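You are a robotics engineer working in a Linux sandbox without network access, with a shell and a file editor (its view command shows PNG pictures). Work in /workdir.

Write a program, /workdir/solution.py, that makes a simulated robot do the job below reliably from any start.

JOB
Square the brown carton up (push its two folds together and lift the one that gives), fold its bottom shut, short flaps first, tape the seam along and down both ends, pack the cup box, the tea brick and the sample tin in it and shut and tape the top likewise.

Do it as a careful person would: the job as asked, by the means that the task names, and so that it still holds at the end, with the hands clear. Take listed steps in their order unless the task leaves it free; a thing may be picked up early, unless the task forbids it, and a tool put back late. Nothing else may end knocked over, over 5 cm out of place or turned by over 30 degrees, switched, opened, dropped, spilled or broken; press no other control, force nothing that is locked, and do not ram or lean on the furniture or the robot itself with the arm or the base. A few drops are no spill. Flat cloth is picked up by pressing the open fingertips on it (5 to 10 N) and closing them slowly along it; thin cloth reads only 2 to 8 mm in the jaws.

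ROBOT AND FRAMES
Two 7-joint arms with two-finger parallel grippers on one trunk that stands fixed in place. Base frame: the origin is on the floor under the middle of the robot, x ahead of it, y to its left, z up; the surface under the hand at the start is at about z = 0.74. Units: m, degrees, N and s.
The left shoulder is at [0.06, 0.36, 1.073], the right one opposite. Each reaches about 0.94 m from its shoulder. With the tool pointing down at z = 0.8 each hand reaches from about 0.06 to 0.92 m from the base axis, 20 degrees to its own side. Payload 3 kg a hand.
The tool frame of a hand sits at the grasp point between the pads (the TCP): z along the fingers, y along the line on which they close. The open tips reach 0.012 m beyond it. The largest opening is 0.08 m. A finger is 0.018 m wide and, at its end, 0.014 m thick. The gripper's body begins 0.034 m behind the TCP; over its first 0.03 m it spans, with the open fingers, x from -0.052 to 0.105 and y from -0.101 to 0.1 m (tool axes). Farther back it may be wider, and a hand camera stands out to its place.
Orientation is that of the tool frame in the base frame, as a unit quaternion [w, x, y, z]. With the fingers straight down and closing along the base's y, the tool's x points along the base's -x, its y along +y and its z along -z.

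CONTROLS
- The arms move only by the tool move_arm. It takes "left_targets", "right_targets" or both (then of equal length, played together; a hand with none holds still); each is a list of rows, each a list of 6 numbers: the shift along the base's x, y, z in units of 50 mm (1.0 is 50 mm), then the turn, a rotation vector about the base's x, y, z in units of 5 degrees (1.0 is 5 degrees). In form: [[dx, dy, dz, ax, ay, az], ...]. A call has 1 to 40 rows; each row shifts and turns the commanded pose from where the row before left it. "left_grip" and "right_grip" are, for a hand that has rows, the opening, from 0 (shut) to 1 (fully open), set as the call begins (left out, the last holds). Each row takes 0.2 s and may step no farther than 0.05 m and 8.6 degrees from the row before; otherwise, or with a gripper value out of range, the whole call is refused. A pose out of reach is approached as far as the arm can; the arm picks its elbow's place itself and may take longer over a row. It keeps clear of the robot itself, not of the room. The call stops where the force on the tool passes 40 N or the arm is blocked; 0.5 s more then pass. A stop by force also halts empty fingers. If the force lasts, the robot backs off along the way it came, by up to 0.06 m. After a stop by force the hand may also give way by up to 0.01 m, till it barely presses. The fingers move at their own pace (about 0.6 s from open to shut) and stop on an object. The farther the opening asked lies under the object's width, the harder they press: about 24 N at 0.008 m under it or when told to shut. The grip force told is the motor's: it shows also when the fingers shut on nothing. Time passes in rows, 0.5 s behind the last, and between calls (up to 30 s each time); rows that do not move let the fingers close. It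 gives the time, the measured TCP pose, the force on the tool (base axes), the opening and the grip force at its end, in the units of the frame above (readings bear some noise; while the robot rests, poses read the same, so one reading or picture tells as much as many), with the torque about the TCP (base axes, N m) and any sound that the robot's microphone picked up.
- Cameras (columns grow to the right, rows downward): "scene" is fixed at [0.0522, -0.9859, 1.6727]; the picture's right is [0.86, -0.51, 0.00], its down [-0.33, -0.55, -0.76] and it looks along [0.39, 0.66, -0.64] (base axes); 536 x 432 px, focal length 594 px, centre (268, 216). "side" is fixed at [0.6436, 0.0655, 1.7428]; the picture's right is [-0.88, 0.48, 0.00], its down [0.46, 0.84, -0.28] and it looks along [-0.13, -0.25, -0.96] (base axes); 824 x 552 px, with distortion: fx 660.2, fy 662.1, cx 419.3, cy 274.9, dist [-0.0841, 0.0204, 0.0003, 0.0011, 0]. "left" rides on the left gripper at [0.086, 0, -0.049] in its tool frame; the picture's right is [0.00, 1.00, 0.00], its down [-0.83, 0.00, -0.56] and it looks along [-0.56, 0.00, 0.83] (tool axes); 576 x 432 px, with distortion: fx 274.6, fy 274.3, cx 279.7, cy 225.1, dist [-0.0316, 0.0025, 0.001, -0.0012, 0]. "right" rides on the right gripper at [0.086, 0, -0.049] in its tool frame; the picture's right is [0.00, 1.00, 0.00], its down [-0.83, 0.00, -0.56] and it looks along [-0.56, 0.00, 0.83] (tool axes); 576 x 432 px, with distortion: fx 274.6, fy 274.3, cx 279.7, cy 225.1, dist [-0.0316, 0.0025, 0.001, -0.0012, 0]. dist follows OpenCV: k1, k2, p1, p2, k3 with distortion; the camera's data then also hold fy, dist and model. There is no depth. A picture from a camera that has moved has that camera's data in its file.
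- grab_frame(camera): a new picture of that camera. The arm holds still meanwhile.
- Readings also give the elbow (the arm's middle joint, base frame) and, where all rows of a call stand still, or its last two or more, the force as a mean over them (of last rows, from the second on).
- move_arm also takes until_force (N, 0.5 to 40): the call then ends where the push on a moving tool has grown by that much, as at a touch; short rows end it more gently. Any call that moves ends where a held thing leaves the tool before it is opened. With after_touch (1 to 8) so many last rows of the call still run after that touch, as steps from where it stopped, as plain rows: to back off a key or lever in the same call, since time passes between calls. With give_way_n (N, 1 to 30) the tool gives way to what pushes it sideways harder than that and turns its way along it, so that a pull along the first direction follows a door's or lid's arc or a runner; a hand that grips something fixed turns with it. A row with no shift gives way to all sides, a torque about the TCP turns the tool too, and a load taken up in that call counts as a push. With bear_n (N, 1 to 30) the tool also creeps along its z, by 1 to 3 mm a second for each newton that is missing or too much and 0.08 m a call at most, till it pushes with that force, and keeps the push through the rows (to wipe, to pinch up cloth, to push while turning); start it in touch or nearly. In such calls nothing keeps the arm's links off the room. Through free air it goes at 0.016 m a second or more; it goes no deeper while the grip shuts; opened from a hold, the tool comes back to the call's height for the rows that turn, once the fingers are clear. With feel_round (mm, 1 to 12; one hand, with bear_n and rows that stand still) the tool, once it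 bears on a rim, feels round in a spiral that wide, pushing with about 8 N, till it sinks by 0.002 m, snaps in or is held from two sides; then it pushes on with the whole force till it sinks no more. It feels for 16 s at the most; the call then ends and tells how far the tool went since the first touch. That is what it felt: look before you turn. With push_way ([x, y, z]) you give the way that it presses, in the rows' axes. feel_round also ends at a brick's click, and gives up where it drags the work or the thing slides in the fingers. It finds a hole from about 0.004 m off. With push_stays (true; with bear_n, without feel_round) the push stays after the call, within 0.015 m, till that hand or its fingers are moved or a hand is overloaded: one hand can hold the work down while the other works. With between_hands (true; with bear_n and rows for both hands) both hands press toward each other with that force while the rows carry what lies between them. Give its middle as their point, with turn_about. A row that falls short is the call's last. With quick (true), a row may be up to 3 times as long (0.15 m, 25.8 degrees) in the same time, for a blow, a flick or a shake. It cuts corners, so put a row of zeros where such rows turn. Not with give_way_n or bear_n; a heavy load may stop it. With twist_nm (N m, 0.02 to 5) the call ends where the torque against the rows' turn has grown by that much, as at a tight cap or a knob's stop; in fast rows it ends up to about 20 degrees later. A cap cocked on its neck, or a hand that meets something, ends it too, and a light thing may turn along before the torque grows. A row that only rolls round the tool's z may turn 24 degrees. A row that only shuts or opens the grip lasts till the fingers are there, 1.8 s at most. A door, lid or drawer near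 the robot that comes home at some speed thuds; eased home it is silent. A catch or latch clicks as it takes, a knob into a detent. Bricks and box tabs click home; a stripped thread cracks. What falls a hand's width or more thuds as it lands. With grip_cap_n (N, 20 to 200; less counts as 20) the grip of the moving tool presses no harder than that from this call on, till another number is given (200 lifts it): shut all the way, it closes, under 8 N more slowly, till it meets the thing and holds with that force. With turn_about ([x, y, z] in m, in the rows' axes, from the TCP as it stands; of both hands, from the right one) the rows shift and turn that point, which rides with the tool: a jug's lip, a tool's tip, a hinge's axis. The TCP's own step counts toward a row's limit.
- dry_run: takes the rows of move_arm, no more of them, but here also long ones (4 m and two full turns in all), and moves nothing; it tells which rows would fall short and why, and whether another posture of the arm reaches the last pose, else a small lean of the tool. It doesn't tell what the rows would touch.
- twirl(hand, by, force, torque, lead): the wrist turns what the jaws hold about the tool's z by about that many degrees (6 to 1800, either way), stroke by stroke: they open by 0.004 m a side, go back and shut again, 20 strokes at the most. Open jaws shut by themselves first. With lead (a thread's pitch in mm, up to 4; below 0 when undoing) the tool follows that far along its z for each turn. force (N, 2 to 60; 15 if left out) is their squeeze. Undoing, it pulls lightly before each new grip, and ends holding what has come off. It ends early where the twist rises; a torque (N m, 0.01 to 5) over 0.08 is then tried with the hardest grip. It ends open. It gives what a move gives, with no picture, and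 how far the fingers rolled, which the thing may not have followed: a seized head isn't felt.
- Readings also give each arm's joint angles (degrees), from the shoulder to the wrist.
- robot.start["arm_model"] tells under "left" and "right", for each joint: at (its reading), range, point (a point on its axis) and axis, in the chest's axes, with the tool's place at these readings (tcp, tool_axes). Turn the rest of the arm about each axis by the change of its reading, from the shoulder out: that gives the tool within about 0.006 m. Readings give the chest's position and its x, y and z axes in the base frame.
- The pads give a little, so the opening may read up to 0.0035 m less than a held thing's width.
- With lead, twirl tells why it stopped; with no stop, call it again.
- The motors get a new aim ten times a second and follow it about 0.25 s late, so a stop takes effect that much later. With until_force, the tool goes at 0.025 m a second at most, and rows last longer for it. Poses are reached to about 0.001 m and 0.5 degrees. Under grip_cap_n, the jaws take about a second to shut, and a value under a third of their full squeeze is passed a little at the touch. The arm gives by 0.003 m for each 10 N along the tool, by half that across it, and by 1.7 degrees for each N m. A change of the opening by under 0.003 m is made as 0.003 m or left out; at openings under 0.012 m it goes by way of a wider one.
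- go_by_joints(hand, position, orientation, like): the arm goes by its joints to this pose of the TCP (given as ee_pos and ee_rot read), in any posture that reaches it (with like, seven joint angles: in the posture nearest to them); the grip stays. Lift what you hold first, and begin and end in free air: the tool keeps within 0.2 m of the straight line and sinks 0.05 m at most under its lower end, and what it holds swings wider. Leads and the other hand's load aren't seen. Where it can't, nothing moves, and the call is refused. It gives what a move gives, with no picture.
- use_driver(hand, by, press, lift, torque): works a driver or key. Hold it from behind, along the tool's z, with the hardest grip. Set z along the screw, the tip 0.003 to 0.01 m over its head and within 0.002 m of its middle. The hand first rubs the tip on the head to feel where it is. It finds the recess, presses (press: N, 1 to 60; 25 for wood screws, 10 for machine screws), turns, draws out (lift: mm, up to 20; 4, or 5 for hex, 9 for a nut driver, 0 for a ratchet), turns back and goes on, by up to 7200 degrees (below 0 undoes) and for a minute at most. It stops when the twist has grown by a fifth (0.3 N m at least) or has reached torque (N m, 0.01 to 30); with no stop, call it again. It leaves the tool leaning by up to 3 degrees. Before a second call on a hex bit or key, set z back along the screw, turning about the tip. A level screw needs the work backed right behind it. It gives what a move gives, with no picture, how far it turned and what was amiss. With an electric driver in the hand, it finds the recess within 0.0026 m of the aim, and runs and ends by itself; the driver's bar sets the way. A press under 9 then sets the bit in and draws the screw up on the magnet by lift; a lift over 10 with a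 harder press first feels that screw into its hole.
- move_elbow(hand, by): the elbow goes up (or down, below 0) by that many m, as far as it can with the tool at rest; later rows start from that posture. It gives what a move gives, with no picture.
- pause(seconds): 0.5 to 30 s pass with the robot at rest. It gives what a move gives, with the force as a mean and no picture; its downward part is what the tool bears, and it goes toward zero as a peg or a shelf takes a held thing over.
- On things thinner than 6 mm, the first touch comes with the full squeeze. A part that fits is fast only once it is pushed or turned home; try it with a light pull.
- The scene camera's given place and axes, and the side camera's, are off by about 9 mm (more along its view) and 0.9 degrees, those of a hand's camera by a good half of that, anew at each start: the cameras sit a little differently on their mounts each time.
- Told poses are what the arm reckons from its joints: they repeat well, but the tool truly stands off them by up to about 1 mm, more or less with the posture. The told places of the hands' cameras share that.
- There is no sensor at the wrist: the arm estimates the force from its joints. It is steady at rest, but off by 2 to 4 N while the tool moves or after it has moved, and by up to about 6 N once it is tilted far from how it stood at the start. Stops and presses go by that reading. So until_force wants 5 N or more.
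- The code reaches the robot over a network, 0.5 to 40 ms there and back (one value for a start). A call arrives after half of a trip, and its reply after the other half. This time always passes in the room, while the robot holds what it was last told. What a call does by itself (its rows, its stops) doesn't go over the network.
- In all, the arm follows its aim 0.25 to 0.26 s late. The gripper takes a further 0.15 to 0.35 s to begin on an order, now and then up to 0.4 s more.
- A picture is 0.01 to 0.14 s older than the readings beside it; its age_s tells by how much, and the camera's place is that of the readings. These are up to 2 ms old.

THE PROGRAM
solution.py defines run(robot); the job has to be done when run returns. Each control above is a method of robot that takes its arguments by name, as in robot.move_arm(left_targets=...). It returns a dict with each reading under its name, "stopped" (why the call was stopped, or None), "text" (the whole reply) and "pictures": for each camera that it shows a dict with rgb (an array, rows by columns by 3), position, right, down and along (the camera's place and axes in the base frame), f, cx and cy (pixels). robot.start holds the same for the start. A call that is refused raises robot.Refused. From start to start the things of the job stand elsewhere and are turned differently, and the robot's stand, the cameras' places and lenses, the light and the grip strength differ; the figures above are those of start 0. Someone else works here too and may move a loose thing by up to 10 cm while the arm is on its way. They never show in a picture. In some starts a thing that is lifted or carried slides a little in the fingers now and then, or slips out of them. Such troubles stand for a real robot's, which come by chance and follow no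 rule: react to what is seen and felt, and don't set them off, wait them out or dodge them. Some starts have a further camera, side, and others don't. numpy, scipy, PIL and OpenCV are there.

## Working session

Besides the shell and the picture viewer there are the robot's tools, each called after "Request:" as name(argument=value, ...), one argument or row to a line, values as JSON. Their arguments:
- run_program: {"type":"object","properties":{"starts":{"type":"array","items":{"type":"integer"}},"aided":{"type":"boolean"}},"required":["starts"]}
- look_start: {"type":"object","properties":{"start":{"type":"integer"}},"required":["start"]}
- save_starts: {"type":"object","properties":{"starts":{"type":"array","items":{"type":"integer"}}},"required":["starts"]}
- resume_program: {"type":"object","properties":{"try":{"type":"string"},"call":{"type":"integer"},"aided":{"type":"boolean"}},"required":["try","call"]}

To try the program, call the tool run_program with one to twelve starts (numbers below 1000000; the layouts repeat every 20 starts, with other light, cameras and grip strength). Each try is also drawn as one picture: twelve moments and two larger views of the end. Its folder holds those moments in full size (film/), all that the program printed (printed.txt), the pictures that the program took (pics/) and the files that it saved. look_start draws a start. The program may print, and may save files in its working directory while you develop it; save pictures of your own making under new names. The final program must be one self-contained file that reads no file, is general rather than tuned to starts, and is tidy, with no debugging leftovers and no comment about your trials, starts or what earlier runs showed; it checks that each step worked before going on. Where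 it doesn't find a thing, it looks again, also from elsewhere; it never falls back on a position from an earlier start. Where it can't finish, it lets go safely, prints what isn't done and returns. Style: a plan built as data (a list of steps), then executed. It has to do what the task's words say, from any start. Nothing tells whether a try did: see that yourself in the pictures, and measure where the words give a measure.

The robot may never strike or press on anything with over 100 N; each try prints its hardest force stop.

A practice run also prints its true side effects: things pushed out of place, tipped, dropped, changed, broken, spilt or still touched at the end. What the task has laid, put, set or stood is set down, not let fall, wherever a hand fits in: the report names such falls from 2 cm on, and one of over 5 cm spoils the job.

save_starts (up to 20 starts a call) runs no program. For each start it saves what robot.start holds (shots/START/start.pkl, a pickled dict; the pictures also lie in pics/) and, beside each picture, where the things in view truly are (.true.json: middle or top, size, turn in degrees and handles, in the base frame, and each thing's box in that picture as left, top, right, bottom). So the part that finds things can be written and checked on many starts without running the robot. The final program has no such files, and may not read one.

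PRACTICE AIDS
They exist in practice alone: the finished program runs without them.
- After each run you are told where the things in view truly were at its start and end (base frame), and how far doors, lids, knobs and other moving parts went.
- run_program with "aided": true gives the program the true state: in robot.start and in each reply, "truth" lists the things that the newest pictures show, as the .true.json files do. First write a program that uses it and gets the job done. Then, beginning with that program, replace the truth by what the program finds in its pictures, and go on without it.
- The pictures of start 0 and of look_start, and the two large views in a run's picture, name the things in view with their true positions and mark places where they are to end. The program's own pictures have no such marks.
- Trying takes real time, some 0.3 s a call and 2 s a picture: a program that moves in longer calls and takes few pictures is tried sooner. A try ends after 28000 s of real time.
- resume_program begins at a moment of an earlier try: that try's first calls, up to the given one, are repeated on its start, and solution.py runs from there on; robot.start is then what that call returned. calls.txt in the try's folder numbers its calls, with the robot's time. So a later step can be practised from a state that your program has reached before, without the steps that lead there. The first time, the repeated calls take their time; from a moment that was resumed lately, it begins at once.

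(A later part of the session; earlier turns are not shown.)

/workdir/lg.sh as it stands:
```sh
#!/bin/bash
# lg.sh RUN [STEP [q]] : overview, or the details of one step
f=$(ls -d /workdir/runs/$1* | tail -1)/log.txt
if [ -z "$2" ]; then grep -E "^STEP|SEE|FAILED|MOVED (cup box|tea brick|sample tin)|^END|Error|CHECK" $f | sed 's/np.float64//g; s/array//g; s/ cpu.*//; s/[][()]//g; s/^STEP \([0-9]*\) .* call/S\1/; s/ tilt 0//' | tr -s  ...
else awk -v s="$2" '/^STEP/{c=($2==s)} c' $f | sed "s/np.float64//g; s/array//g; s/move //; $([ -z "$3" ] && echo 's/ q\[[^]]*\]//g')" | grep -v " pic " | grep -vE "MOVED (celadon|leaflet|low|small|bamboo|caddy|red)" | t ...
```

```bash
cd /workdir && ./lg.sh 074_start70 3 q | tail -22; ./lg.sh 074_start60 14 | head -24
```

```text
 .92 145s l[0.52 0.073 0.759] F[0 3 4] g48 q[ 22 33 9 128 4 16 -65] r[ 0.514 -0.176 0.898] F[ 0 -6 19] g48 q[ 35 18 -2 123 -35 68 -35] rw=91 
 .93 146s l[0.519 0.079 0.758] F[1 3 2] g48 q[ 21 33 9 129 4 16 -66] r[ 0.514 -0.164 0.898] F[-2 -4 21] g48 q[ 35 19 -1 121 -34 69 -34] rw=96 
 .94 149s r[ 0.515 -0.164 0.898] F[-2 -4 20] g48 q[ 35 19 -1 121 -34 69 -34] 
 .95 152s l[0.521 0.229 1.053] F[-1 -1 0] g48 q[ 7 -11 7 134 9 56 -82] 
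 .96 153s r[ 0.515 -0.15 0.895] F[ 0 1 16] g48 q[ 36 20 -1 120 -33 70 -34] rw=102 
 .97 154s r[ 0.514 -0.138 0.892] F[ 5 0 15] g48 q[ 36 22 0 118 -33 70 -33] rw=107 
 .98 156s r[ 0.515 -0.126 0.888] F[ 3 3 12] g48 q[ 37 23 0 116 -32 71 -33] rw=112 
 .99 157s r[ 0.514 -0.114 0.881] F[1 1 8] g48 q[ 38 25 1 115 -32 71 -32] rw=119 
 .100 158s r[ 0.513 -0.102 0.871] F[0 2 7] g48 q[ 38 27 1 113 -32 72 -31] rw=127 
 .101 160s r[ 0.513 -0.092 0.859] F[-1 -1 8] g48 q[ 39 29 2 111 -32 72 -30] rw=135 
 .102 161s r[ 0.515 -0.083 0.859] F[-2 -9 20] g48 q[ 39 30 2 109 -31 73 -30] 
 .103 172s paus l[0.521 0.229 1.053] F[-2 0 0] g48 q[ 7 -11 7 134 9 56 -82] r[ 0.515 -0.082 0.859] F[-1 -6 18] g48 q[ 39 30 2 109 -31 73 -30] 
 .104 175s r[ 0.512 -0.156 0.892] F[ 0 -1 0] g48 q[ 35 20 0 121 -34 69 -34] rw=109 
 .105 176s r[ 0.511 -0.176 0.972] F[ 0 0 -3] g48 q[ 34 10 0 122 -33 76 -39] rw=92 
 .106 179s l[0.543 0.085 1.173] F[ 0 -1 -1] g80 q[ 13 1 16 102 3 81 -62] r[ 0.541 -0.3 1.166] F[-1 0 0] g80 q[ 22 -12 -15 116 -1 79 -82] 
 SEE carton 0.517 -0.110 -90.7 q0.98 [] err (([ 5. , 62.3]), (0.3)) rw=92 cpu 0.0
 FAILED check the right hand fell short of its aim
 .107 181s l[0.543 0.084 1.173] F[ 0 0 -1] g80 q[ 13 1 16 102 3 81 -62] 
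 .108 182s l[0.543 0.084 1.2 ] F[ 0 -1 0] g80 q[ 13 1 16 98 3 84 -62] 
 .109 184s r[ 0.541 -0.3 1.167] F[ 0 1 -1] g80 q[ 22 -12 -15 116 -1 79 -82] 
 .110 184s r[ 0.541 -0.301 1.201] F[ 1 0 -1] g80 q[ 22 -12 -14 111 0 84 -82] 
END call 110 184.5 rw=92
STEP 14 pack the cup box call 220 t=437
 .221 442s l[0.384 0.212 1. ] F[1 1 0] g80 
 .222 444s l[0.384 0.211 0.829] F[0 0 1] g80 
 locate blue 0.3842 0.2127 -0.1 q0.59 []
 SEE cup box q0.59 err [-1.8 1.7] -0.1 tilt 0
 .224 449s l[0.384 0.212 0.829] F[1 1 0] g72 
 .225 452s l[0.384 0.211 0.796] F[2 2 0] g72 row 8 (left hand): the force on the tool changed by as much 
 FAILED the cup box is not where it was seen
 .226 453s l[0.384 0.211 0.796] F[2 3 0] g80 
 .227 455s l[0.384 0.212 1. ] F[ 1 1 -1] g80 
 .228 457s r[ 0.528 -0.252 1.172] F[0 1 1] g80 
 .229 458s r[ 0.528 -0.251 1.199] F[ 1 -1 -2] g80 
 .230 461s l[0.524 0.135 1.173] F[-1 1 0] g80 r[ 0.526 -0.251 1.172] F[ 1 -1 2] g80 
 .231 463s go_b l[0.526 0.134 1.173] F[-1 2 0] g80 
 locate card 0.4989 -0.0588 -0.3 q0.91 [ -3. -58. -60. 1. -0.]
 SEE carton 0.499 -0.059 -0.3 q0.91 [ -3. -58. -60. 1. -0.] err (([-0.1, -0.3]), (-0.1)) btf=-57 ftf=-56 rw=87 cpu 1.1
 CHECK blue 0.0
 FAILED check
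STEP 14 pack the cup box call 233 t=463
 .234 467s l[0.384 0.213 1. ] F[2 1 0] g80 
 .235 468s l[0.384 0.213 0.829] F[-1 1 2] g80 
 locate blue 0.3862 0.2119 0.1 q0.86 []
 SEE cup box q0.86 err [0.2 0.9] 0.1 tilt 0
 .237 474s l[0.386 0.213 0.828] F[-2 0 -1] g72 
```

```bash
cd /workdir && ls && wc -l src/*.py
```

```text
__pycache__
dev
dv.py
lg.sh
mk.sh
pics
runs
shots
solution.py
src
start0
tile.py
tmp
   75 src/a_geom.py
  151 src/b_arms.py
  171 src/c_view.py
  280 src/d_find.py
  139 src/e_layout.py
  738 src/f_steps.py
  103 src/g_main.py
 1657 total
```

```bash
cd /workdir && cat src/a_geom.py src/b_arms.py
```

```text
"""Erects, packs and tapes a carton with two arms.

The job is a list of steps (PLAN, at the end of the file). Each step looks at what it is about to
touch, acts, and looks again to see that it worked. Lengths are in m, angles in degrees, forces in N.
"""
import itertools
from contextlib import suppress
from dataclasses import dataclass, field, replace
from functools import partial

import cv2
import numpy as np
from scipy import ndimage, optimize
from scipy.spatial.transform import Rotation

# ------------------------------------------------------------------------------------ geometry

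X, Y, Z = np.eye(3)
HANDS = ('left', 'right')
SIDE = {'left': 1, 'right': -1}
TABLE = 0.74


def vec(*values):
    return np.array(values, float)


def sin(degrees):
    return np.sin(np.radians(degrees))


def cos(degrees):
    return np.cos(np.radians(degrees))


def unit(v):
    return np.asarray(v, float) / np.linalg.norm(v)


def heading(yaw):
    return vec(cos(yaw), sin(yaw), 0)


def yaw_of(v):
    return float(np.degrees(np.arctan2(v[1], v[0])))


def wrap(angle, period=360):
    return (angle + period / 2) % period - period / 2


def turn(axis, degrees):
    return Rotation.from_rotvec(unit(axis) * np.radians(degrees)).as_matrix()


def at_height(p, z):
    return vec(p[0], p[1], z)


def tool(fingers, camera):
    """Orientation of a hand whose fingers point along `fingers`, with its camera toward `camera`."""
    z = unit(fingers)
    x = unit(camera - z * (camera @ z))
    return np.column_stack([x, np.cross(z, x), z])


def leaning(outward, lean):
    """Orientation of a hand that leans from the vertical toward `outward`, camera on that side."""
    return tool(-(outward * sin(lean) + Z * cos(lean)), outward)


class Failed(Exception):
    """A step could not be done."""


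# ---------------------------------------------------------------------------------------- arms


class Slipped(Failed):
    """What a hand held has left it."""

    def __init__(self, name):
        super().__init__(f'the {name} slipped out of the fingers')
        self.name = name


def shoulder(hand):
    return vec(0.06, 0.36 * SIDE[hand], 1.073)


def bearing(hand, place):
    return yaw_of(place - shoulder(hand))


def wrist_roll(hand, place, rot):
    """About what the last joint reads with a downward hand in this pose. Its range is 164 to either side of -45."""
    return wrap(SIDE[hand] * (yaw_of(-rot[:, 0]) - bearing(hand, place)) + 45) - 45


class Arms:
    """Moves the hands through poses (place, rotation matrix) and keeps the latest readings."""

    def __init__(self, robot):
        self.robot = robot
        self.reply = robot.start
        self.aim = {hand: self.pose(hand) for hand in HANDS}
        self.load = None            # (hand, name, width) of the thing that is being carried

    def pose(self, hand):
        w, *xyz = self.reply[hand + '_ee_rot']
        return vec(*self.reply[hand + '_ee_pos']), Rotation.from_quat([*xyz, w]).as_matrix()

    def force(self, hand):
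        return vec(*self.reply[hand + '_wrist_force'])

    def opening(self, hand):
        return self.reply[hand + '_grip_width']

    def unwound(self, paths):
        """The paths, with a stop put first where a downward hand has to turn the way round that its wrist allows."""
        stops, widest = {}, 0
        for hand, path in paths.items():
            places, rots = zip(self.aim[hand], path[0])
            rolls = [SIDE[hand] * wrist_roll(hand, place, rot) + bearing(hand, place) for place, rot in zip(places, rots)]
            stops[hand] = np.mean(places, axis=0), leaning(-heading(np.mean(rolls)), 0)
            widest = max(widest, np.ptp(rolls) * all(rot[2, 2] < -0.5 for rot in rots))
        return {hand: [stops[hand], *path] for hand, path in paths.items()} if widest > 150 else paths

    def rows(self, paths, step, swing):
        """The rows for move_arm that lead each hand through its poses, in step with the other."""
        rows = {hand: [] for hand in paths}
        for poses in zip(*paths.values()):
            legs = {}
            for hand, (place, rot) in zip(paths, poses):
                last_place, last_rot = self.aim[hand]
                legs[hand] = place - last_place, Rotation.from_matrix(rot @ last_rot.T).as_rotvec(degrees=True)
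                self.aim[hand] = place, rot
            count = max(max(np.linalg.norm(shift) / step, np.linalg.norm(spin) / swing) for shift, spin in legs.values())
            count = max(1, int(np.ceil(count - 1e-6)))
            for hand, (shift, spin) in legs.items():
                rows[hand] += [(np.r_[shift / 0.05, spin / 5] / count).tolist()] * count
        return rows

    def move(self, paths, grip=None, step=0.04, swing=7.5, **options):
        """Moves along `paths` ({hand: poses}). Tells whether the move ended at a touch that was asked for."""
        rows = self.rows(self.unwound(paths), step, swing)
        if grip is not None:
            options.update({hand + '_grip': float(np.clip(grip / 0.08, 0, 1)) for hand in paths})
        for first in range(0, max(map(len, rows.values())), 40):
            targets = {hand + '_targets': part[first:first + 40] for hand, part in rows.items()}
            self.reply = self.robot.move_arm(**targets, **options)
            if self.reply['stopped']:
                break
        stopped = self.reply['stopped'] or ''
        astray = []
        for hand in paths:
            (place, rot), (aim_place, aim_rot) = self.pose(hand), self.aim[hand]
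            off = np.linalg.norm(place - aim_place) + 0.1 * Rotation.from_matrix(rot @ aim_rot.T).magnitude()
            if stopped or 'bear_n' in options:
                self.aim[hand] = place, rot
            elif off > 0.008 + np.linalg.norm(self.force(hand)) / 1500 and np.abs(rows[hand]).max() > 1e-6:
                self.aim[hand] = place, rot
                astray.append(hand)
        if self.load and ('left the' in stopped or self.opening(self.load[0]) < self.load[2] / 2):
            (_, name, _), self.load = self.load, None
            raise Slipped(name)
        if astray or (stopped and 'until_force' not in options):
            raise Failed(stopped or f'the {astray[0]} hand fell short of its aim')
        return bool(stopped)

    def persist(self, paths, **options):
        """Moves to one pose for each hand, and goes on when the card's jolt against a hand has stopped it."""
        for _ in range(2):
            with suppress(Failed):
                return self.move(paths, **options)
        return self.move(paths, **options)

    def feel_to(self, hand, place, rot, trouble):
        """Lowers the hand slowly to a pose that should be free, and gives up at a touch."""
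        if self.go(hand, place, rot, step=0.005, until_force=12):
            raise Failed(trouble)

    def both(self, pose_of, waypoints, **options):
        """Moves both hands; pose_of(side, *waypoint) is a hand's pose, with side 1 left and -1 right."""
        return self.move({hand: [pose_of(SIDE[hand], *point) for point in waypoints] for hand in HANDS}, **options)

    def go(self, hand, place, rot=None, **options):
        return self.move({hand: [(place, self.aim[hand][1] if rot is None else rot)]}, **options)

    def shift(self, hand, offset, **options):
        return self.go(hand, self.aim[hand][0] + offset, **options)

    def grip(self, hand, opening):
        self.move({hand: [self.aim[hand]] * 3}, grip=opening)

    def grasp(self, hand, name, width):
        self.grip(hand, 0)
        self.wait(0.5)
        if abs(self.opening(hand) - width) > 0.002 + width / 10:
            raise Failed(f'the {name} is not in the fingers')
        self.load = hand, name, width

    def let_go(self, gap=0.012):
        (hand, _, width), self.load = self.load, None
        self.grip(hand, width + gap)

    def wait(self, seconds):
        self.reply = self.robot.pause(seconds=seconds)

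    def relax(self, hand):
        """Brings the elbow back upright, if it has wandered, with the hand staying where it is."""
        joints = self.reply[hand + '_joint angles']
        if np.linalg.norm(self.pose(hand)[0] - self.aim[hand][0]) > 0.0025:
            self.aim[hand] = self.pose(hand)
        if abs(joints[2]) < 15 and abs(joints[4]) < 45:
            return
        place, rot = self.aim[hand]
        x, y, z, w = Rotation.from_matrix(rot).as_quat().tolist()
        upright = [-SIDE[hand] * bearing(hand, place), 5, 0, 105, 0, 65, wrist_roll(hand, place, rot)]
        try:
            self.reply = self.robot.go_by_joints(hand=hand, position=place.tolist(), orientation=[w, x, y, z], like=upright)
        except self.robot.Refused:
            return
        self.aim[hand] = self.pose(hand)
```

```bash
cd /workdir && cat src/c_view.py src/d_find.py
```

```text
# ------------------------------------------------------------------------------------- cameras

CAMERA_PLACE = vec(0.086, 0, -0.049)
CAMERA_AXES = np.column_stack([Y, unit([-0.826, 0, -0.5636]), unit([-0.5636, 0, 0.826])])
FINGERTIPS = np.array([[-0.0073, -0.0493, 0.006], [-0.0073, 0.0493, 0.006]])
FINGER_HULL = [(x, y, z) for x in (-0.013, 0.013)
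               for y, z in ((-0.004, 0.015), (0.017, 0.015), (-0.004, -0.04), (0.04, -0.04))]

# A colour is a stretch in the plane of log(R/G) and log(B/G), the tolerance around it,
# and its range of log(G), all relative to the grey of the table.
COLOURS = {
    'table': ((0, 0), (0, 0), 0.07, -0.75, 0.33),
    'card': ((0.21, -0.31), (0.33, -0.50), 0.16, -2.0, 0.6),
    'tape': ((0.38, -0.66), (0.50, -0.85), 0.14, -1.5, 0.6),
    'red': ((0.65, -0.08), (1.1, -0.08), 0.25, -1.8, 0.4),
    'red or tape': ((0.5, -0.8), (0.9, -0.2), 0.45, -2.2, 0.6),
    'blue': ((-0.25, 0.35), (-0.65, 0.7), 0.2, -2.0, 0.3),
    'green': ((-0.27, -0.17), (-0.7, -0.3), 0.16, -2.4, 0.1),
    'cream': ((0.085, -0.18), (0.05, -0.225), 0.08, -1.3, 1.0),
    'lit cream': ((0.085, -0.18), (0.085, -0.18), 0.07, -0.25, 1.0),
}


def aim_camera(eye, target, down):
    """Hand pose that puts its camera at `eye`, looking at `target`, with `down` toward the fingers."""
    along = unit(target - eye)
    down = unit(down - along * (down @ along))
    rot = np.column_stack([np.cross(down, along), down, along]) @ CAMERA_AXES.T
    return eye - rot @ CAMERA_PLACE, rot


class View:
    """An undistorted picture of a hand camera, and the place it was taken from."""

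    def __init__(self, picture, opening):
        self.lens = np.array([[picture['f'], 0, picture['cx']],
                              [0, picture.get('fy', picture['f']), picture['cy']], [0, 0, 1]])
        raw = np.ascontiguousarray(picture['rgb'])
        self.rgb = cv2.undistort(raw, self.lens, np.array(picture.get('dist', np.zeros(5)), float))
        self.told_eye = np.array(picture['position'], float)
        self.told_axes = Rotation.from_matrix(
            np.column_stack([picture['right'], picture['down'], picture['along']])).as_matrix()
        self.correct(np.zeros(6))
        self.clear = np.full(raw.shape[:2], 1, np.uint8)
        self.opening = opening
        self.tint = self.light = None

    def correct(self, error):
        """Applies the camera's mounting error: a shift and a rotation vector in its own axes."""
        self.eye = self.told_eye + self.told_axes @ error[:3]
        self.axes = self.told_axes @ Rotation.from_rotvec(error[3:]).as_matrix()
        return self

    def develop(self, error, grey):
        """Corrects the place, takes the colours relative to the table's grey and masks the fingers."""
        self.correct(error)
        level = np.log(cv2.GaussianBlur(self.rgb.astype(np.float32), (0, 0), 0.7) + 8) - grey.astype(np.float32)
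        self.light = level[..., 1]
        self.tint = np.dstack([level[..., 0] - self.light, level[..., 2] - self.light])
        for side in (1, -1):
            finger = [(x, side * (self.opening / 2 + y), z) for x, y, z in FINGER_HULL]
            self.hide(self.from_hand(np.array(finger)))
        return self

    def hide(self, points):
        cv2.fillConvexPoly(self.clear, cv2.convexHull(self.project(points).astype(np.int32)), 0)

    def colour(self, name):
        """How much each pixel is of one of the COLOURS, from 0 to 1."""
        first, last, tolerance, darkest, brightest = COLOURS[name]
        span = np.subtract(last, first).astype(np.float32)
        offset = self.tint - np.float32(first)
        along = np.clip(offset @ span / (span @ span + 1e-9), 0, 1)
        miss = np.linalg.norm(offset - along[..., None] * span, axis=2) / tolerance
        lit = np.minimum(self.light - darkest, brightest - self.light) / 0.1
        return np.clip(1.5 - miss, 0, 1) * np.clip(0.5 + lit, 0, 1)

    def mask(self, colours):
        """Where the first of these colours is, and the others close by it."""
        main = self.colour(colours[0])
        near = cv2.dilate(main, np.ones((21, 21), np.uint8))
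        return np.max([main] + [np.minimum(self.colour(name), near) for name in colours[1:]], axis=0)

    def sample(self, image, points):
        """Values of `image` at the points' pixels, and whether these are in view."""
        pixels = self.project(points).astype(np.float32).reshape(-1, points.shape[-2], 2)
        values = cv2.remap(image, pixels, None, cv2.INTER_LINEAR)
        seen = cv2.remap(self.clear, pixels, None, cv2.INTER_NEAREST)
        return values.reshape(points.shape[:-1]), seen.reshape(points.shape[:-1]) > 0

    def from_hand(self, points):
        """Base coordinates of points given in the frame of the hand that carries the camera."""
        return self.told_eye + (points - CAMERA_PLACE) @ CAMERA_AXES @ self.told_axes.T

    def project(self, points):
        p = (np.asarray(points) - self.eye) @ self.axes @ self.lens.T
        return p[..., :2] / np.maximum(p[..., 2:], 1e-3)

    def rays(self, pixels):
        pixels = np.asarray(pixels, float)
        return np.insert(pixels, 2, 1, axis=-1) @ np.linalg.inv(self.lens).T @ self.axes.T

    def on_plane(self, pixels, z):
        rays = self.rays(pixels)
        return self.eye + rays * (z - self.eye[2]) / np.minimum(rays[..., 2:], -1e-3)


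def table_grey(views):
    """The logarithm of the table's colour as one camera sees it."""
    levels = []
    for view in views:
        pixels = np.dstack(np.meshgrid(np.arange(0, view.rgb.shape[1], 4), np.arange(0, 300, 4)))
        level = np.log(view.rgb[pixels[..., 1], pixels[..., 0]] + 8.0)
        spot = view.on_plane(pixels, TABLE)
        middle = (np.abs(spot[..., 0] - 0.48) < 0.14) & (np.abs(spot[..., 1] + 0.1) < 0.5)
        levels.append(level[middle & (np.ptp(level, axis=2) < 0.25)])
    return np.median(np.vstack(levels), axis=0)


def fingertip_pixels(views):
    """Centres of the two black fingertips, which alone stay dark in all of the views."""
    grey = np.max([cv2.cvtColor(v.rgb, cv2.COLOR_RGB2GRAY) for v in views], axis=0)
    centres = []
    for col, row in views[0].project(views[0].from_hand(FINGERTIPS)).astype(int):
        top, left = max(row - 70, 0), max(col - 70, 0)
        window = grey[top:row + 70, left:col + 70]
        dark = window < 0.55 * np.percentile(window, 6) + 0.45 * np.percentile(window, 45)
        labels, count = ndimage.label(ndimage.binary_opening(dark, iterations=4))
        sizes = ndimage.sum_labels(dark, labels, range(1, count + 1))
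        centres.append(vec(*ndimage.center_of_mass(labels == 1 + np.argmax(sizes))[::-1]) + (left, top))
    return np.array(centres)


def mounting_error(views):
    """The camera's error on its mount, from the fingertips and from features seen in several views."""
    sift = cv2.SIFT_create(contrastThreshold=0.02, enable_precise_upscale=True)
    features = [sift.detectAndCompute(cv2.cvtColor(v.rgb, cv2.COLOR_RGB2GRAY), None) for v in views]
    pairs = []
    for (a, (keys_a, desc_a)), (b, (keys_b, desc_b)) in itertools.combinations(zip(views, features), 2):
        good = [m for m, n in cv2.BFMatcher().knnMatch(desc_a, desc_b, k=2) if m.distance < 0.8 * n.distance]
        pix_a = np.array([keys_a[m.queryIdx].pt for m in good]).reshape(-1, 2)
        pix_b = np.array([keys_b[m.trainIdx].pt for m in good]).reshape(-1, 2)
        moved = np.linalg.norm(pix_a - pix_b, axis=1) > 4
        pairs.append((a, b, pix_a[moved], pix_b[moved]))
    tips = fingertip_pixels(views)
    spread = vec(0.004, 0.004, 0.004, 0.008, 0.008, 0.008)

    def epipolar_misses():
        out = []
        for a, b, pix_a, pix_b in pairs:
            base, ray_a, ray_b = b.eye - a.eye, a.rays(pix_a), b.rays(pix_b)
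            line_a, line_b = np.cross(ray_b, base) @ a.axes, np.cross(base, ray_a) @ b.axes
            norm = np.sqrt((line_a[:, :2] ** 2 + line_b[:, :2] ** 2).sum(1))
            out.append((np.cross(base, ray_a) * ray_b).sum(1) / norm * a.lens[0, 0])
        return np.concatenate(out)

    def residuals(scaled, keep, gate):
        for view in views:
            view.correct(scaled * spread)
        misses = epipolar_misses()[keep]
        softened = misses / np.sqrt(1 + (3 * misses / gate) ** 2)
        tip_misses = views[0].project(views[0].from_hand(FINGERTIPS)) - tips
        return np.r_[softened, 3 * tip_misses.ravel(), 0.5 * scaled]

    scaled = np.zeros(6)
    for gate in (15, 5, 2):
        keep = np.abs(epipolar_misses()) < gate
        scaled = optimize.least_squares(residuals, scaled, args=(keep, gate)).x
    return scaled * spread


# ----------------------------------------------------------------------------- shapes of things

LENGTH, WIDTH = 0.204, 0.144        # of the carton, between the middles of its walls
WALL, FLAP, CARD = 0.111, 0.071, 0.0035
GOODS = {'cup box': (0.1, 0.054, 0.044), 'tea brick': (0.09, 0.052, 0.026), 'sample tin': (0.055, 0.055, 0.044)}
GUN_REEL = vec(-0.106, 0.0605, 0)   # the gun's frame: roller at 0, x toward the nose, y up in use
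GUN_MIDDLE = 0.029                  # the height of its middle plane as it lies


def block(xs, ys, zs):
    return np.array(list(itertools.product(xs, ys, zs)), float)


GUN_HANDLE = block((-0.294, -0.165), (0.0234, 0.0446), (-0.0125, 0.0145))


def cylinder(radius, zs, centre=(0, 0)):
    return np.array([(centre[0] + radius * cos(a), centre[1] + radius * sin(a), z)
                     for a in range(0, 360, 15) for z in zs])


@dataclass
class Thing:
    """Something on the table. `form(*joints)` lists its convex parts, in its own frame."""
    form: callable
    colours: tuple
    period: int = 360               # its looks repeat after this turn
    joints: tuple = ()
    slack: tuple = ()               # how far each joint may be from its expected value
    bulk: tuple = ()                # further parts, which are not of its colours
    screens: tuple = ()             # such parts that may hide its outline
    size: tuple = ()
    roll: int = 0                   # about its length: 180 upside down, 90 or -90 on edge
    x: float = 0.0
    y: float = 0.0
    yaw: float = 0.0
    quality: float = 0.0

    @property
    def place(self):
        return vec(self.x, self.y, TABLE)

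    def placed(self, parts):
        rot = turn(Z, self.yaw)
        return [part @ rot.T + self.place for part in parts]

    def parts(self, whole=False):
        return self.placed([*self.form(*self.joints), *(self.bulk + self.screens if whole else ())])

    def moved(self, place, yaw):
        return replace(self, x=place[0], y=place[1], yaw=yaw)


def flat_carton():
    """The flat carton. Its x points to the fold that gives, its y to the top flaps."""
    parts = [block((-0.1695, 0.1695), (-0.0555, 0.0555), (0.002, 0.011)),
             block((-0.1673, 0.1673), (-0.125, 0.125), (0.002, 0.011))]
    for part in parts:
        part[1::2, 2] += 0.02 * part[1::2, 0]
    return Thing(lambda: parts, ('card',), 180)


def lying_tube(angle):
    """The carton on its front wall, turned like the flat one. `angle` is how far its side walls have risen."""
    def form(angle):
        lean = vec(cos(angle), 0, sin(angle)) * WIDTH
        front = block((-LENGTH / 2, LENGTH / 2), (-0.125, 0.125), (0,)) - lean * X / 2
        return [np.vstack([front, front + lean + Z * CARD])]
    return Thing(form, ('card',), 180, (angle,), (15,))


def box(length, width, height, short=None, long=None):
    """The carton as a box. Its upper flaps, if given, lean inward from upright by these angles."""
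    def form(shear, *angles):
        x, y = length / 2 - 0.0027, width / 2 - 0.0027     # its corners are open by the card's thickness
        parts = [block((-x, x), (-y, y), (0, height))]
        for out, angle in zip((Y, -Y, X, -X), angles):
            along = np.cross(Z, out)
            hinge = out * (LENGTH if out[0] else WIDTH) / 2 + Z * (height - (0.004 if out[0] else 0))
            tip = hinge + FLAP * (Z * cos(angle) - out * sin(angle))
            half = along * ((WIDTH if out[0] else LENGTH) / 2 - 0.004)
            parts.append(np.array([hinge + half, hinge - half, tip + half, tip - half]))
        return [part + np.outer(part[:, 1], X) * sin(shear) for part in parts]

    angles = (() if long is None else (long, long)) + (() if short is None else (short, short))
    return Thing(form, ('card', 'tape'), 180, (0, *angles), (3, *[20] * len(angles)),
                 size=(length, width, height))


def good(name, size):
    """One of the goods, lying so that it has this length, width and height."""
    length, width, height = size
    if name != 'sample tin':
        body = block((-length / 2, length / 2), (-width / 2, width / 2), (0, height))
    elif length == width:
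        body = cylinder(width / 2, (0, height))
    else:
        body = cylinder(height / 2, (-width / 2, width / 2)) @ turn(X, 90).T + Z * height / 2
    colours = {'sample tin': ('green', 'cream'), 'cup box': ('blue',), 'tea brick': ('cream',)}[name]
    return Thing(lambda: [body], colours, 180, size=size)


def gun():
    """The tape gun, lying right side up and known by its red handle and hub."""
    parts = [GUN_HANDLE + Z * GUN_MIDDLE, cylinder(0.0363, (0.0543,), GUN_REEL)]
    rest = np.vstack([cylinder(0.056, (0, 0.058), GUN_REEL), cylinder(0.014, (0, 0.058)),
                      block((-0.18, -0.01), (0.015, 0.04), (0, 0.058))])
    return Thing(lambda: parts, ('red',), bulk=(rest,))


def fallen_gun(roll):
    """The tape gun's reel, roller, handle and grey side plate, at rest after a roll about its length."""
    reel, roller = cylinder(0.054, (-0.025, 0.025), GUN_REEL), cylinder(0.013, (-0.025, 0.025))
    plate = np.insert([(-0.184, 0.015), (-0.184, 0.079), (-0.075, 0.079), (0.013, 0.003), (0, -0.013)], 2, -GUN_MIDDLE, axis=1)
    rot = turn(Y, {90: -7, -90: -21.5}.get(roll, 0)) @ turn(X, roll)
    floor = Z * ((reel @ rot.T)[:, 2].min() - 0.004 * (roll > -90))
    *parts, plate = [part @ rot.T - floor for part in (reel, roller, GUN_HANDLE, plate)]
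    return Thing(lambda: parts, ('red or tape',), screens=(plate,), roll=roll)


# ------------------------------------------------------------------------------- finding things

CELL = 0.004
GRID = np.dstack(np.meshgrid(np.arange(0.12, 0.96, CELL), np.arange(-0.9, 0.7, CELL), indexing='ij'))


def near(place, radius):
    return np.linalg.norm(GRID - place[:2], axis=2) < radius


def paint(shape, polygons, origin):
    """A map of that shape on which the convex hulls of the polygons are set."""
    image = np.zeros(shape, np.uint8)
    for points in polygons:
        cells = (np.asarray(points)[:, :2] - origin)[:, ::-1] / CELL
        cv2.fillConvexPoly(image, cv2.convexHull(np.round(cells * 8).astype(np.int32)), 1, shift=3)
    return image


def plan_view(views, images, z):
    """The mean of the views' images on the level plane at z, and how many of them see each cell."""
    samples = [view.sample(image, np.insert(GRID, 2, z, axis=2)) for view, image in zip(views, images)]
    count = sum(seen.astype(np.float32) for _, seen in samples)
    return sum(values * seen for values, seen in samples) / np.maximum(count, 1), count


def guesses(views, masks, thing, allowed, count=3):
    """The likeliest poses of the thing, by matching its ground plan to the views."""
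    heights = np.vstack(thing.form(*thing.joints))[:, 2]
    seen, _ = plan_view(views, masks, TABLE + min(heights.max(), 0.05))
    reach = int(np.linalg.norm(np.vstack(thing.form(*thing.joints))[:, :2], axis=1).max() / CELL) + 6
    best, best_yaw = np.full(seen.shape, -1.0), np.zeros(seen.shape)
    for yaw in range(0, thing.period, 6):
        inside = paint((2 * reach + 1,) * 2, thing.moved((0, 0), yaw).parts(), -reach * CELL)
        around = cv2.dilate(inside, np.ones((9, 9), np.uint8)) - inside
        kernel = inside / inside.sum() - 0.6 * around / around.sum()
        score = cv2.filter2D(seen, -1, kernel, borderType=cv2.BORDER_CONSTANT)
        best_yaw[score > best] = yaw
        best = np.maximum(best, score)
    best[~allowed] = -1
    poses = []
    while len(poses) < count and best.max() > 0.15:
        cell = np.unravel_index(best.argmax(), best.shape)
        poses.append(thing.moved(GRID[cell], best_yaw[cell]))
        best[np.linalg.norm(GRID - GRID[cell], axis=2) < 0.025] = -1
    return poses


def outline(view, thing):
    """Points on the silhouette, as weights on the parts' corners, and its outward normals there."""
    parts = thing.parts()
    screens = [cv2.convexHull(view.project(part).astype(np.float32)) for part in thing.placed(thing.screens)]
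    corners = view.project(np.vstack(parts))
    starts = np.cumsum([0] + [len(part) for part in parts])
    hulls = [a + cv2.convexHull(corners[a:b].astype(np.float32), returnPoints=False).ravel()
             for a, b in zip(starts, starts[1:])]
    weights, normals = [], []
    for hull in hulls:
        others = screens + [corners[other].astype(np.float32) for other in hulls if other is not hull]
        for a, b in zip(hull, np.roll(hull, -1)):
            edge = corners[b] - corners[a]
            normal = vec(edge[1], -edge[0]) / (np.linalg.norm(edge) + 1e-9)
            count = int(min(np.linalg.norm(edge) / 6 + 0.7, 40))
            for share in (np.arange(count) + 0.5) / max(count, 1):
                beyond = tuple(corners[a] + share * edge + 3 * normal)
                if all(cv2.pointPolygonTest(other, beyond, False) < 0 for other in others):
                    row = np.zeros(len(corners))
                    row[a], row[b] = 1 - share, share
                    weights.append(row)
                    normals.append(normal)
    return np.reshape(weights, (-1, len(corners))), np.reshape(normals, (-1, 2))


def edges(view, mask, thing, reach):
    """For the silhouette's points in view: weights, normals, the nearest edge's pixel, its contrast."""
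    weights, normals = outline(view, thing)
    pixels = view.project(weights @ np.vstack(thing.parts()))
    offsets = np.arange(-reach - 3, reach + 4)
    probes = (pixels[:, None] + normals[:, None] * offsets[:, None]).astype(np.float32)
    if not len(probes):
        return weights, normals, pixels, np.zeros(0)
    profile = cv2.remap(mask, probes, None, cv2.INTER_LINEAR)
    in_view = cv2.remap(view.clear, probes, None, cv2.INTER_NEAREST)[:, reach:reach + 7].all(axis=1)
    windows = np.lib.stride_tricks.sliding_window_view(profile, 7, axis=1)
    contrast = (windows[..., :3] - windows[..., 4:]).mean(axis=2)
    pick = np.argmax(contrast - 0.2 * np.abs(offsets[3:-3]) / reach, axis=1)
    rows = np.arange(len(pick))
    falls = np.maximum(-np.diff(windows[rows, pick], axis=1), 0)
    offset = pick - reach + falls @ np.arange(-2.5, 3) / (falls.sum(axis=1) + 1e-6)
    found = pixels + normals * offset[:, None]
    return weights[in_view], normals[in_view], found[in_view], contrast[rows, pick][in_view]


def fit(views, masks, thing):
    """Draws the thing's silhouette onto the edges in the views; its quality is the share that lies on one."""
    start = np.r_[thing.x, thing.y, thing.yaw, thing.joints]
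    scale = np.r_[0.03, 0.03, 15, thing.slack]

    def posed(change):
        x, y, yaw, *joints = start + change * scale
        return replace(thing, x=x, y=y, yaw=yaw, joints=tuple(joints))

    def misses(change, matches):
        corners = np.vstack(posed(change).parts())
        return np.concatenate([((view.project(weights @ corners) - found) * normals).sum(axis=1)
                               for view, (weights, normals, found, _) in zip(views, matches)])

    change = np.zeros(len(start))
    for reach in (20, 14, 9, 5, 3):
        matches = [edges(view, mask, posed(change), reach) for view, mask in zip(views, masks)]
        strong = np.concatenate([contrast for *_, contrast in matches]) > 0.35
        if strong.sum() < max(8, 3 * len(views)):
            return replace(thing, quality=0)
        change = optimize.least_squares(lambda c: np.r_[misses(c, matches)[strong], 2 * c], change,
                                        loss='soft_l1', f_scale=reach / 5, max_nfev=8).x
    on_edge = strong & (np.abs(misses(change, matches)) < 2.5)
    return replace(posed(change), quality=on_edge.sum() / (len(on_edge) + 5))


def locate(views, variants, allowed, expected=None):
    """The variant and pose that suit the views best, looked for on the allowed cells; or None."""
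    masks = [view.mask(variants[0].colours) for view in views]
    starts = [guess for thing in variants for guess in guesses(views, masks, thing, allowed)]
    if expected is not None:
        starts = [replace(guess, yaw=expected.yaw + wrap(guess.yaw - expected.yaw, 180) * own)
                  for guess in starts for own in (0, 1)]
        starts += [thing.moved(expected.place, expected.yaw) for thing in variants]
    return max((fit(views, masks, start) for start in starts), key=lambda thing: thing.quality, default=None)


def printed_end_first(views, flat):
    """The flat carton, turned so that its x points to the end that bears the red print."""
    spots = np.dstack(np.meshgrid(np.arange(0, 0.15, 0.002), np.arange(-0.03, 0.03, 0.002), 0.012)).reshape(1, -1, 3)

    def redness(yaw):
        samples = [view.sample(view.tint.sum(axis=2), spots @ turn(Z, yaw).T + flat.place) for view in views]
        values = np.concatenate([values[seen] for values, seen in samples])
        return np.percentile(values, 93) - np.median(values) if len(values) > 300 else 0.06

    return replace(flat, yaw=wrap(max((flat.yaw, flat.yaw + 180), key=redness)))


def bare_table(views, things):
    """The cells of the table that are empty but for these things."""
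    looks = []
    for view in views:
        slope = np.hypot(*np.gradient(cv2.GaussianBlur(view.light, (0, 0), 1.0)))
        looks.append(cv2.GaussianBlur(view.colour('table'), (0, 0), 1.0) * np.clip(2 - slope / 0.03, 0, 1))
        for part in [part for thing in things for part in thing.parts(whole=True)]:
            middle = part.mean(axis=0)
            view.hide(part + 0.008 * np.sign(part - middle))
    bare, count = plan_view(views, looks, TABLE)
    covered = paint(bare.shape, [part for thing in things for part in thing.parts(whole=True)], GRID[0, 0])
    distance = CELL * ndimage.distance_transform_edt(covered == 0)
    covered = (distance < 0.012) | (distance < 0.05) & (count < 2)
    bare = ndimage.binary_opening((bare > 0.55) & (count > 0) | covered, np.ones((5, 5)))
    labels, _ = ndimage.label(bare)
    return labels == np.bincount(labels[bare]).argmax()
```

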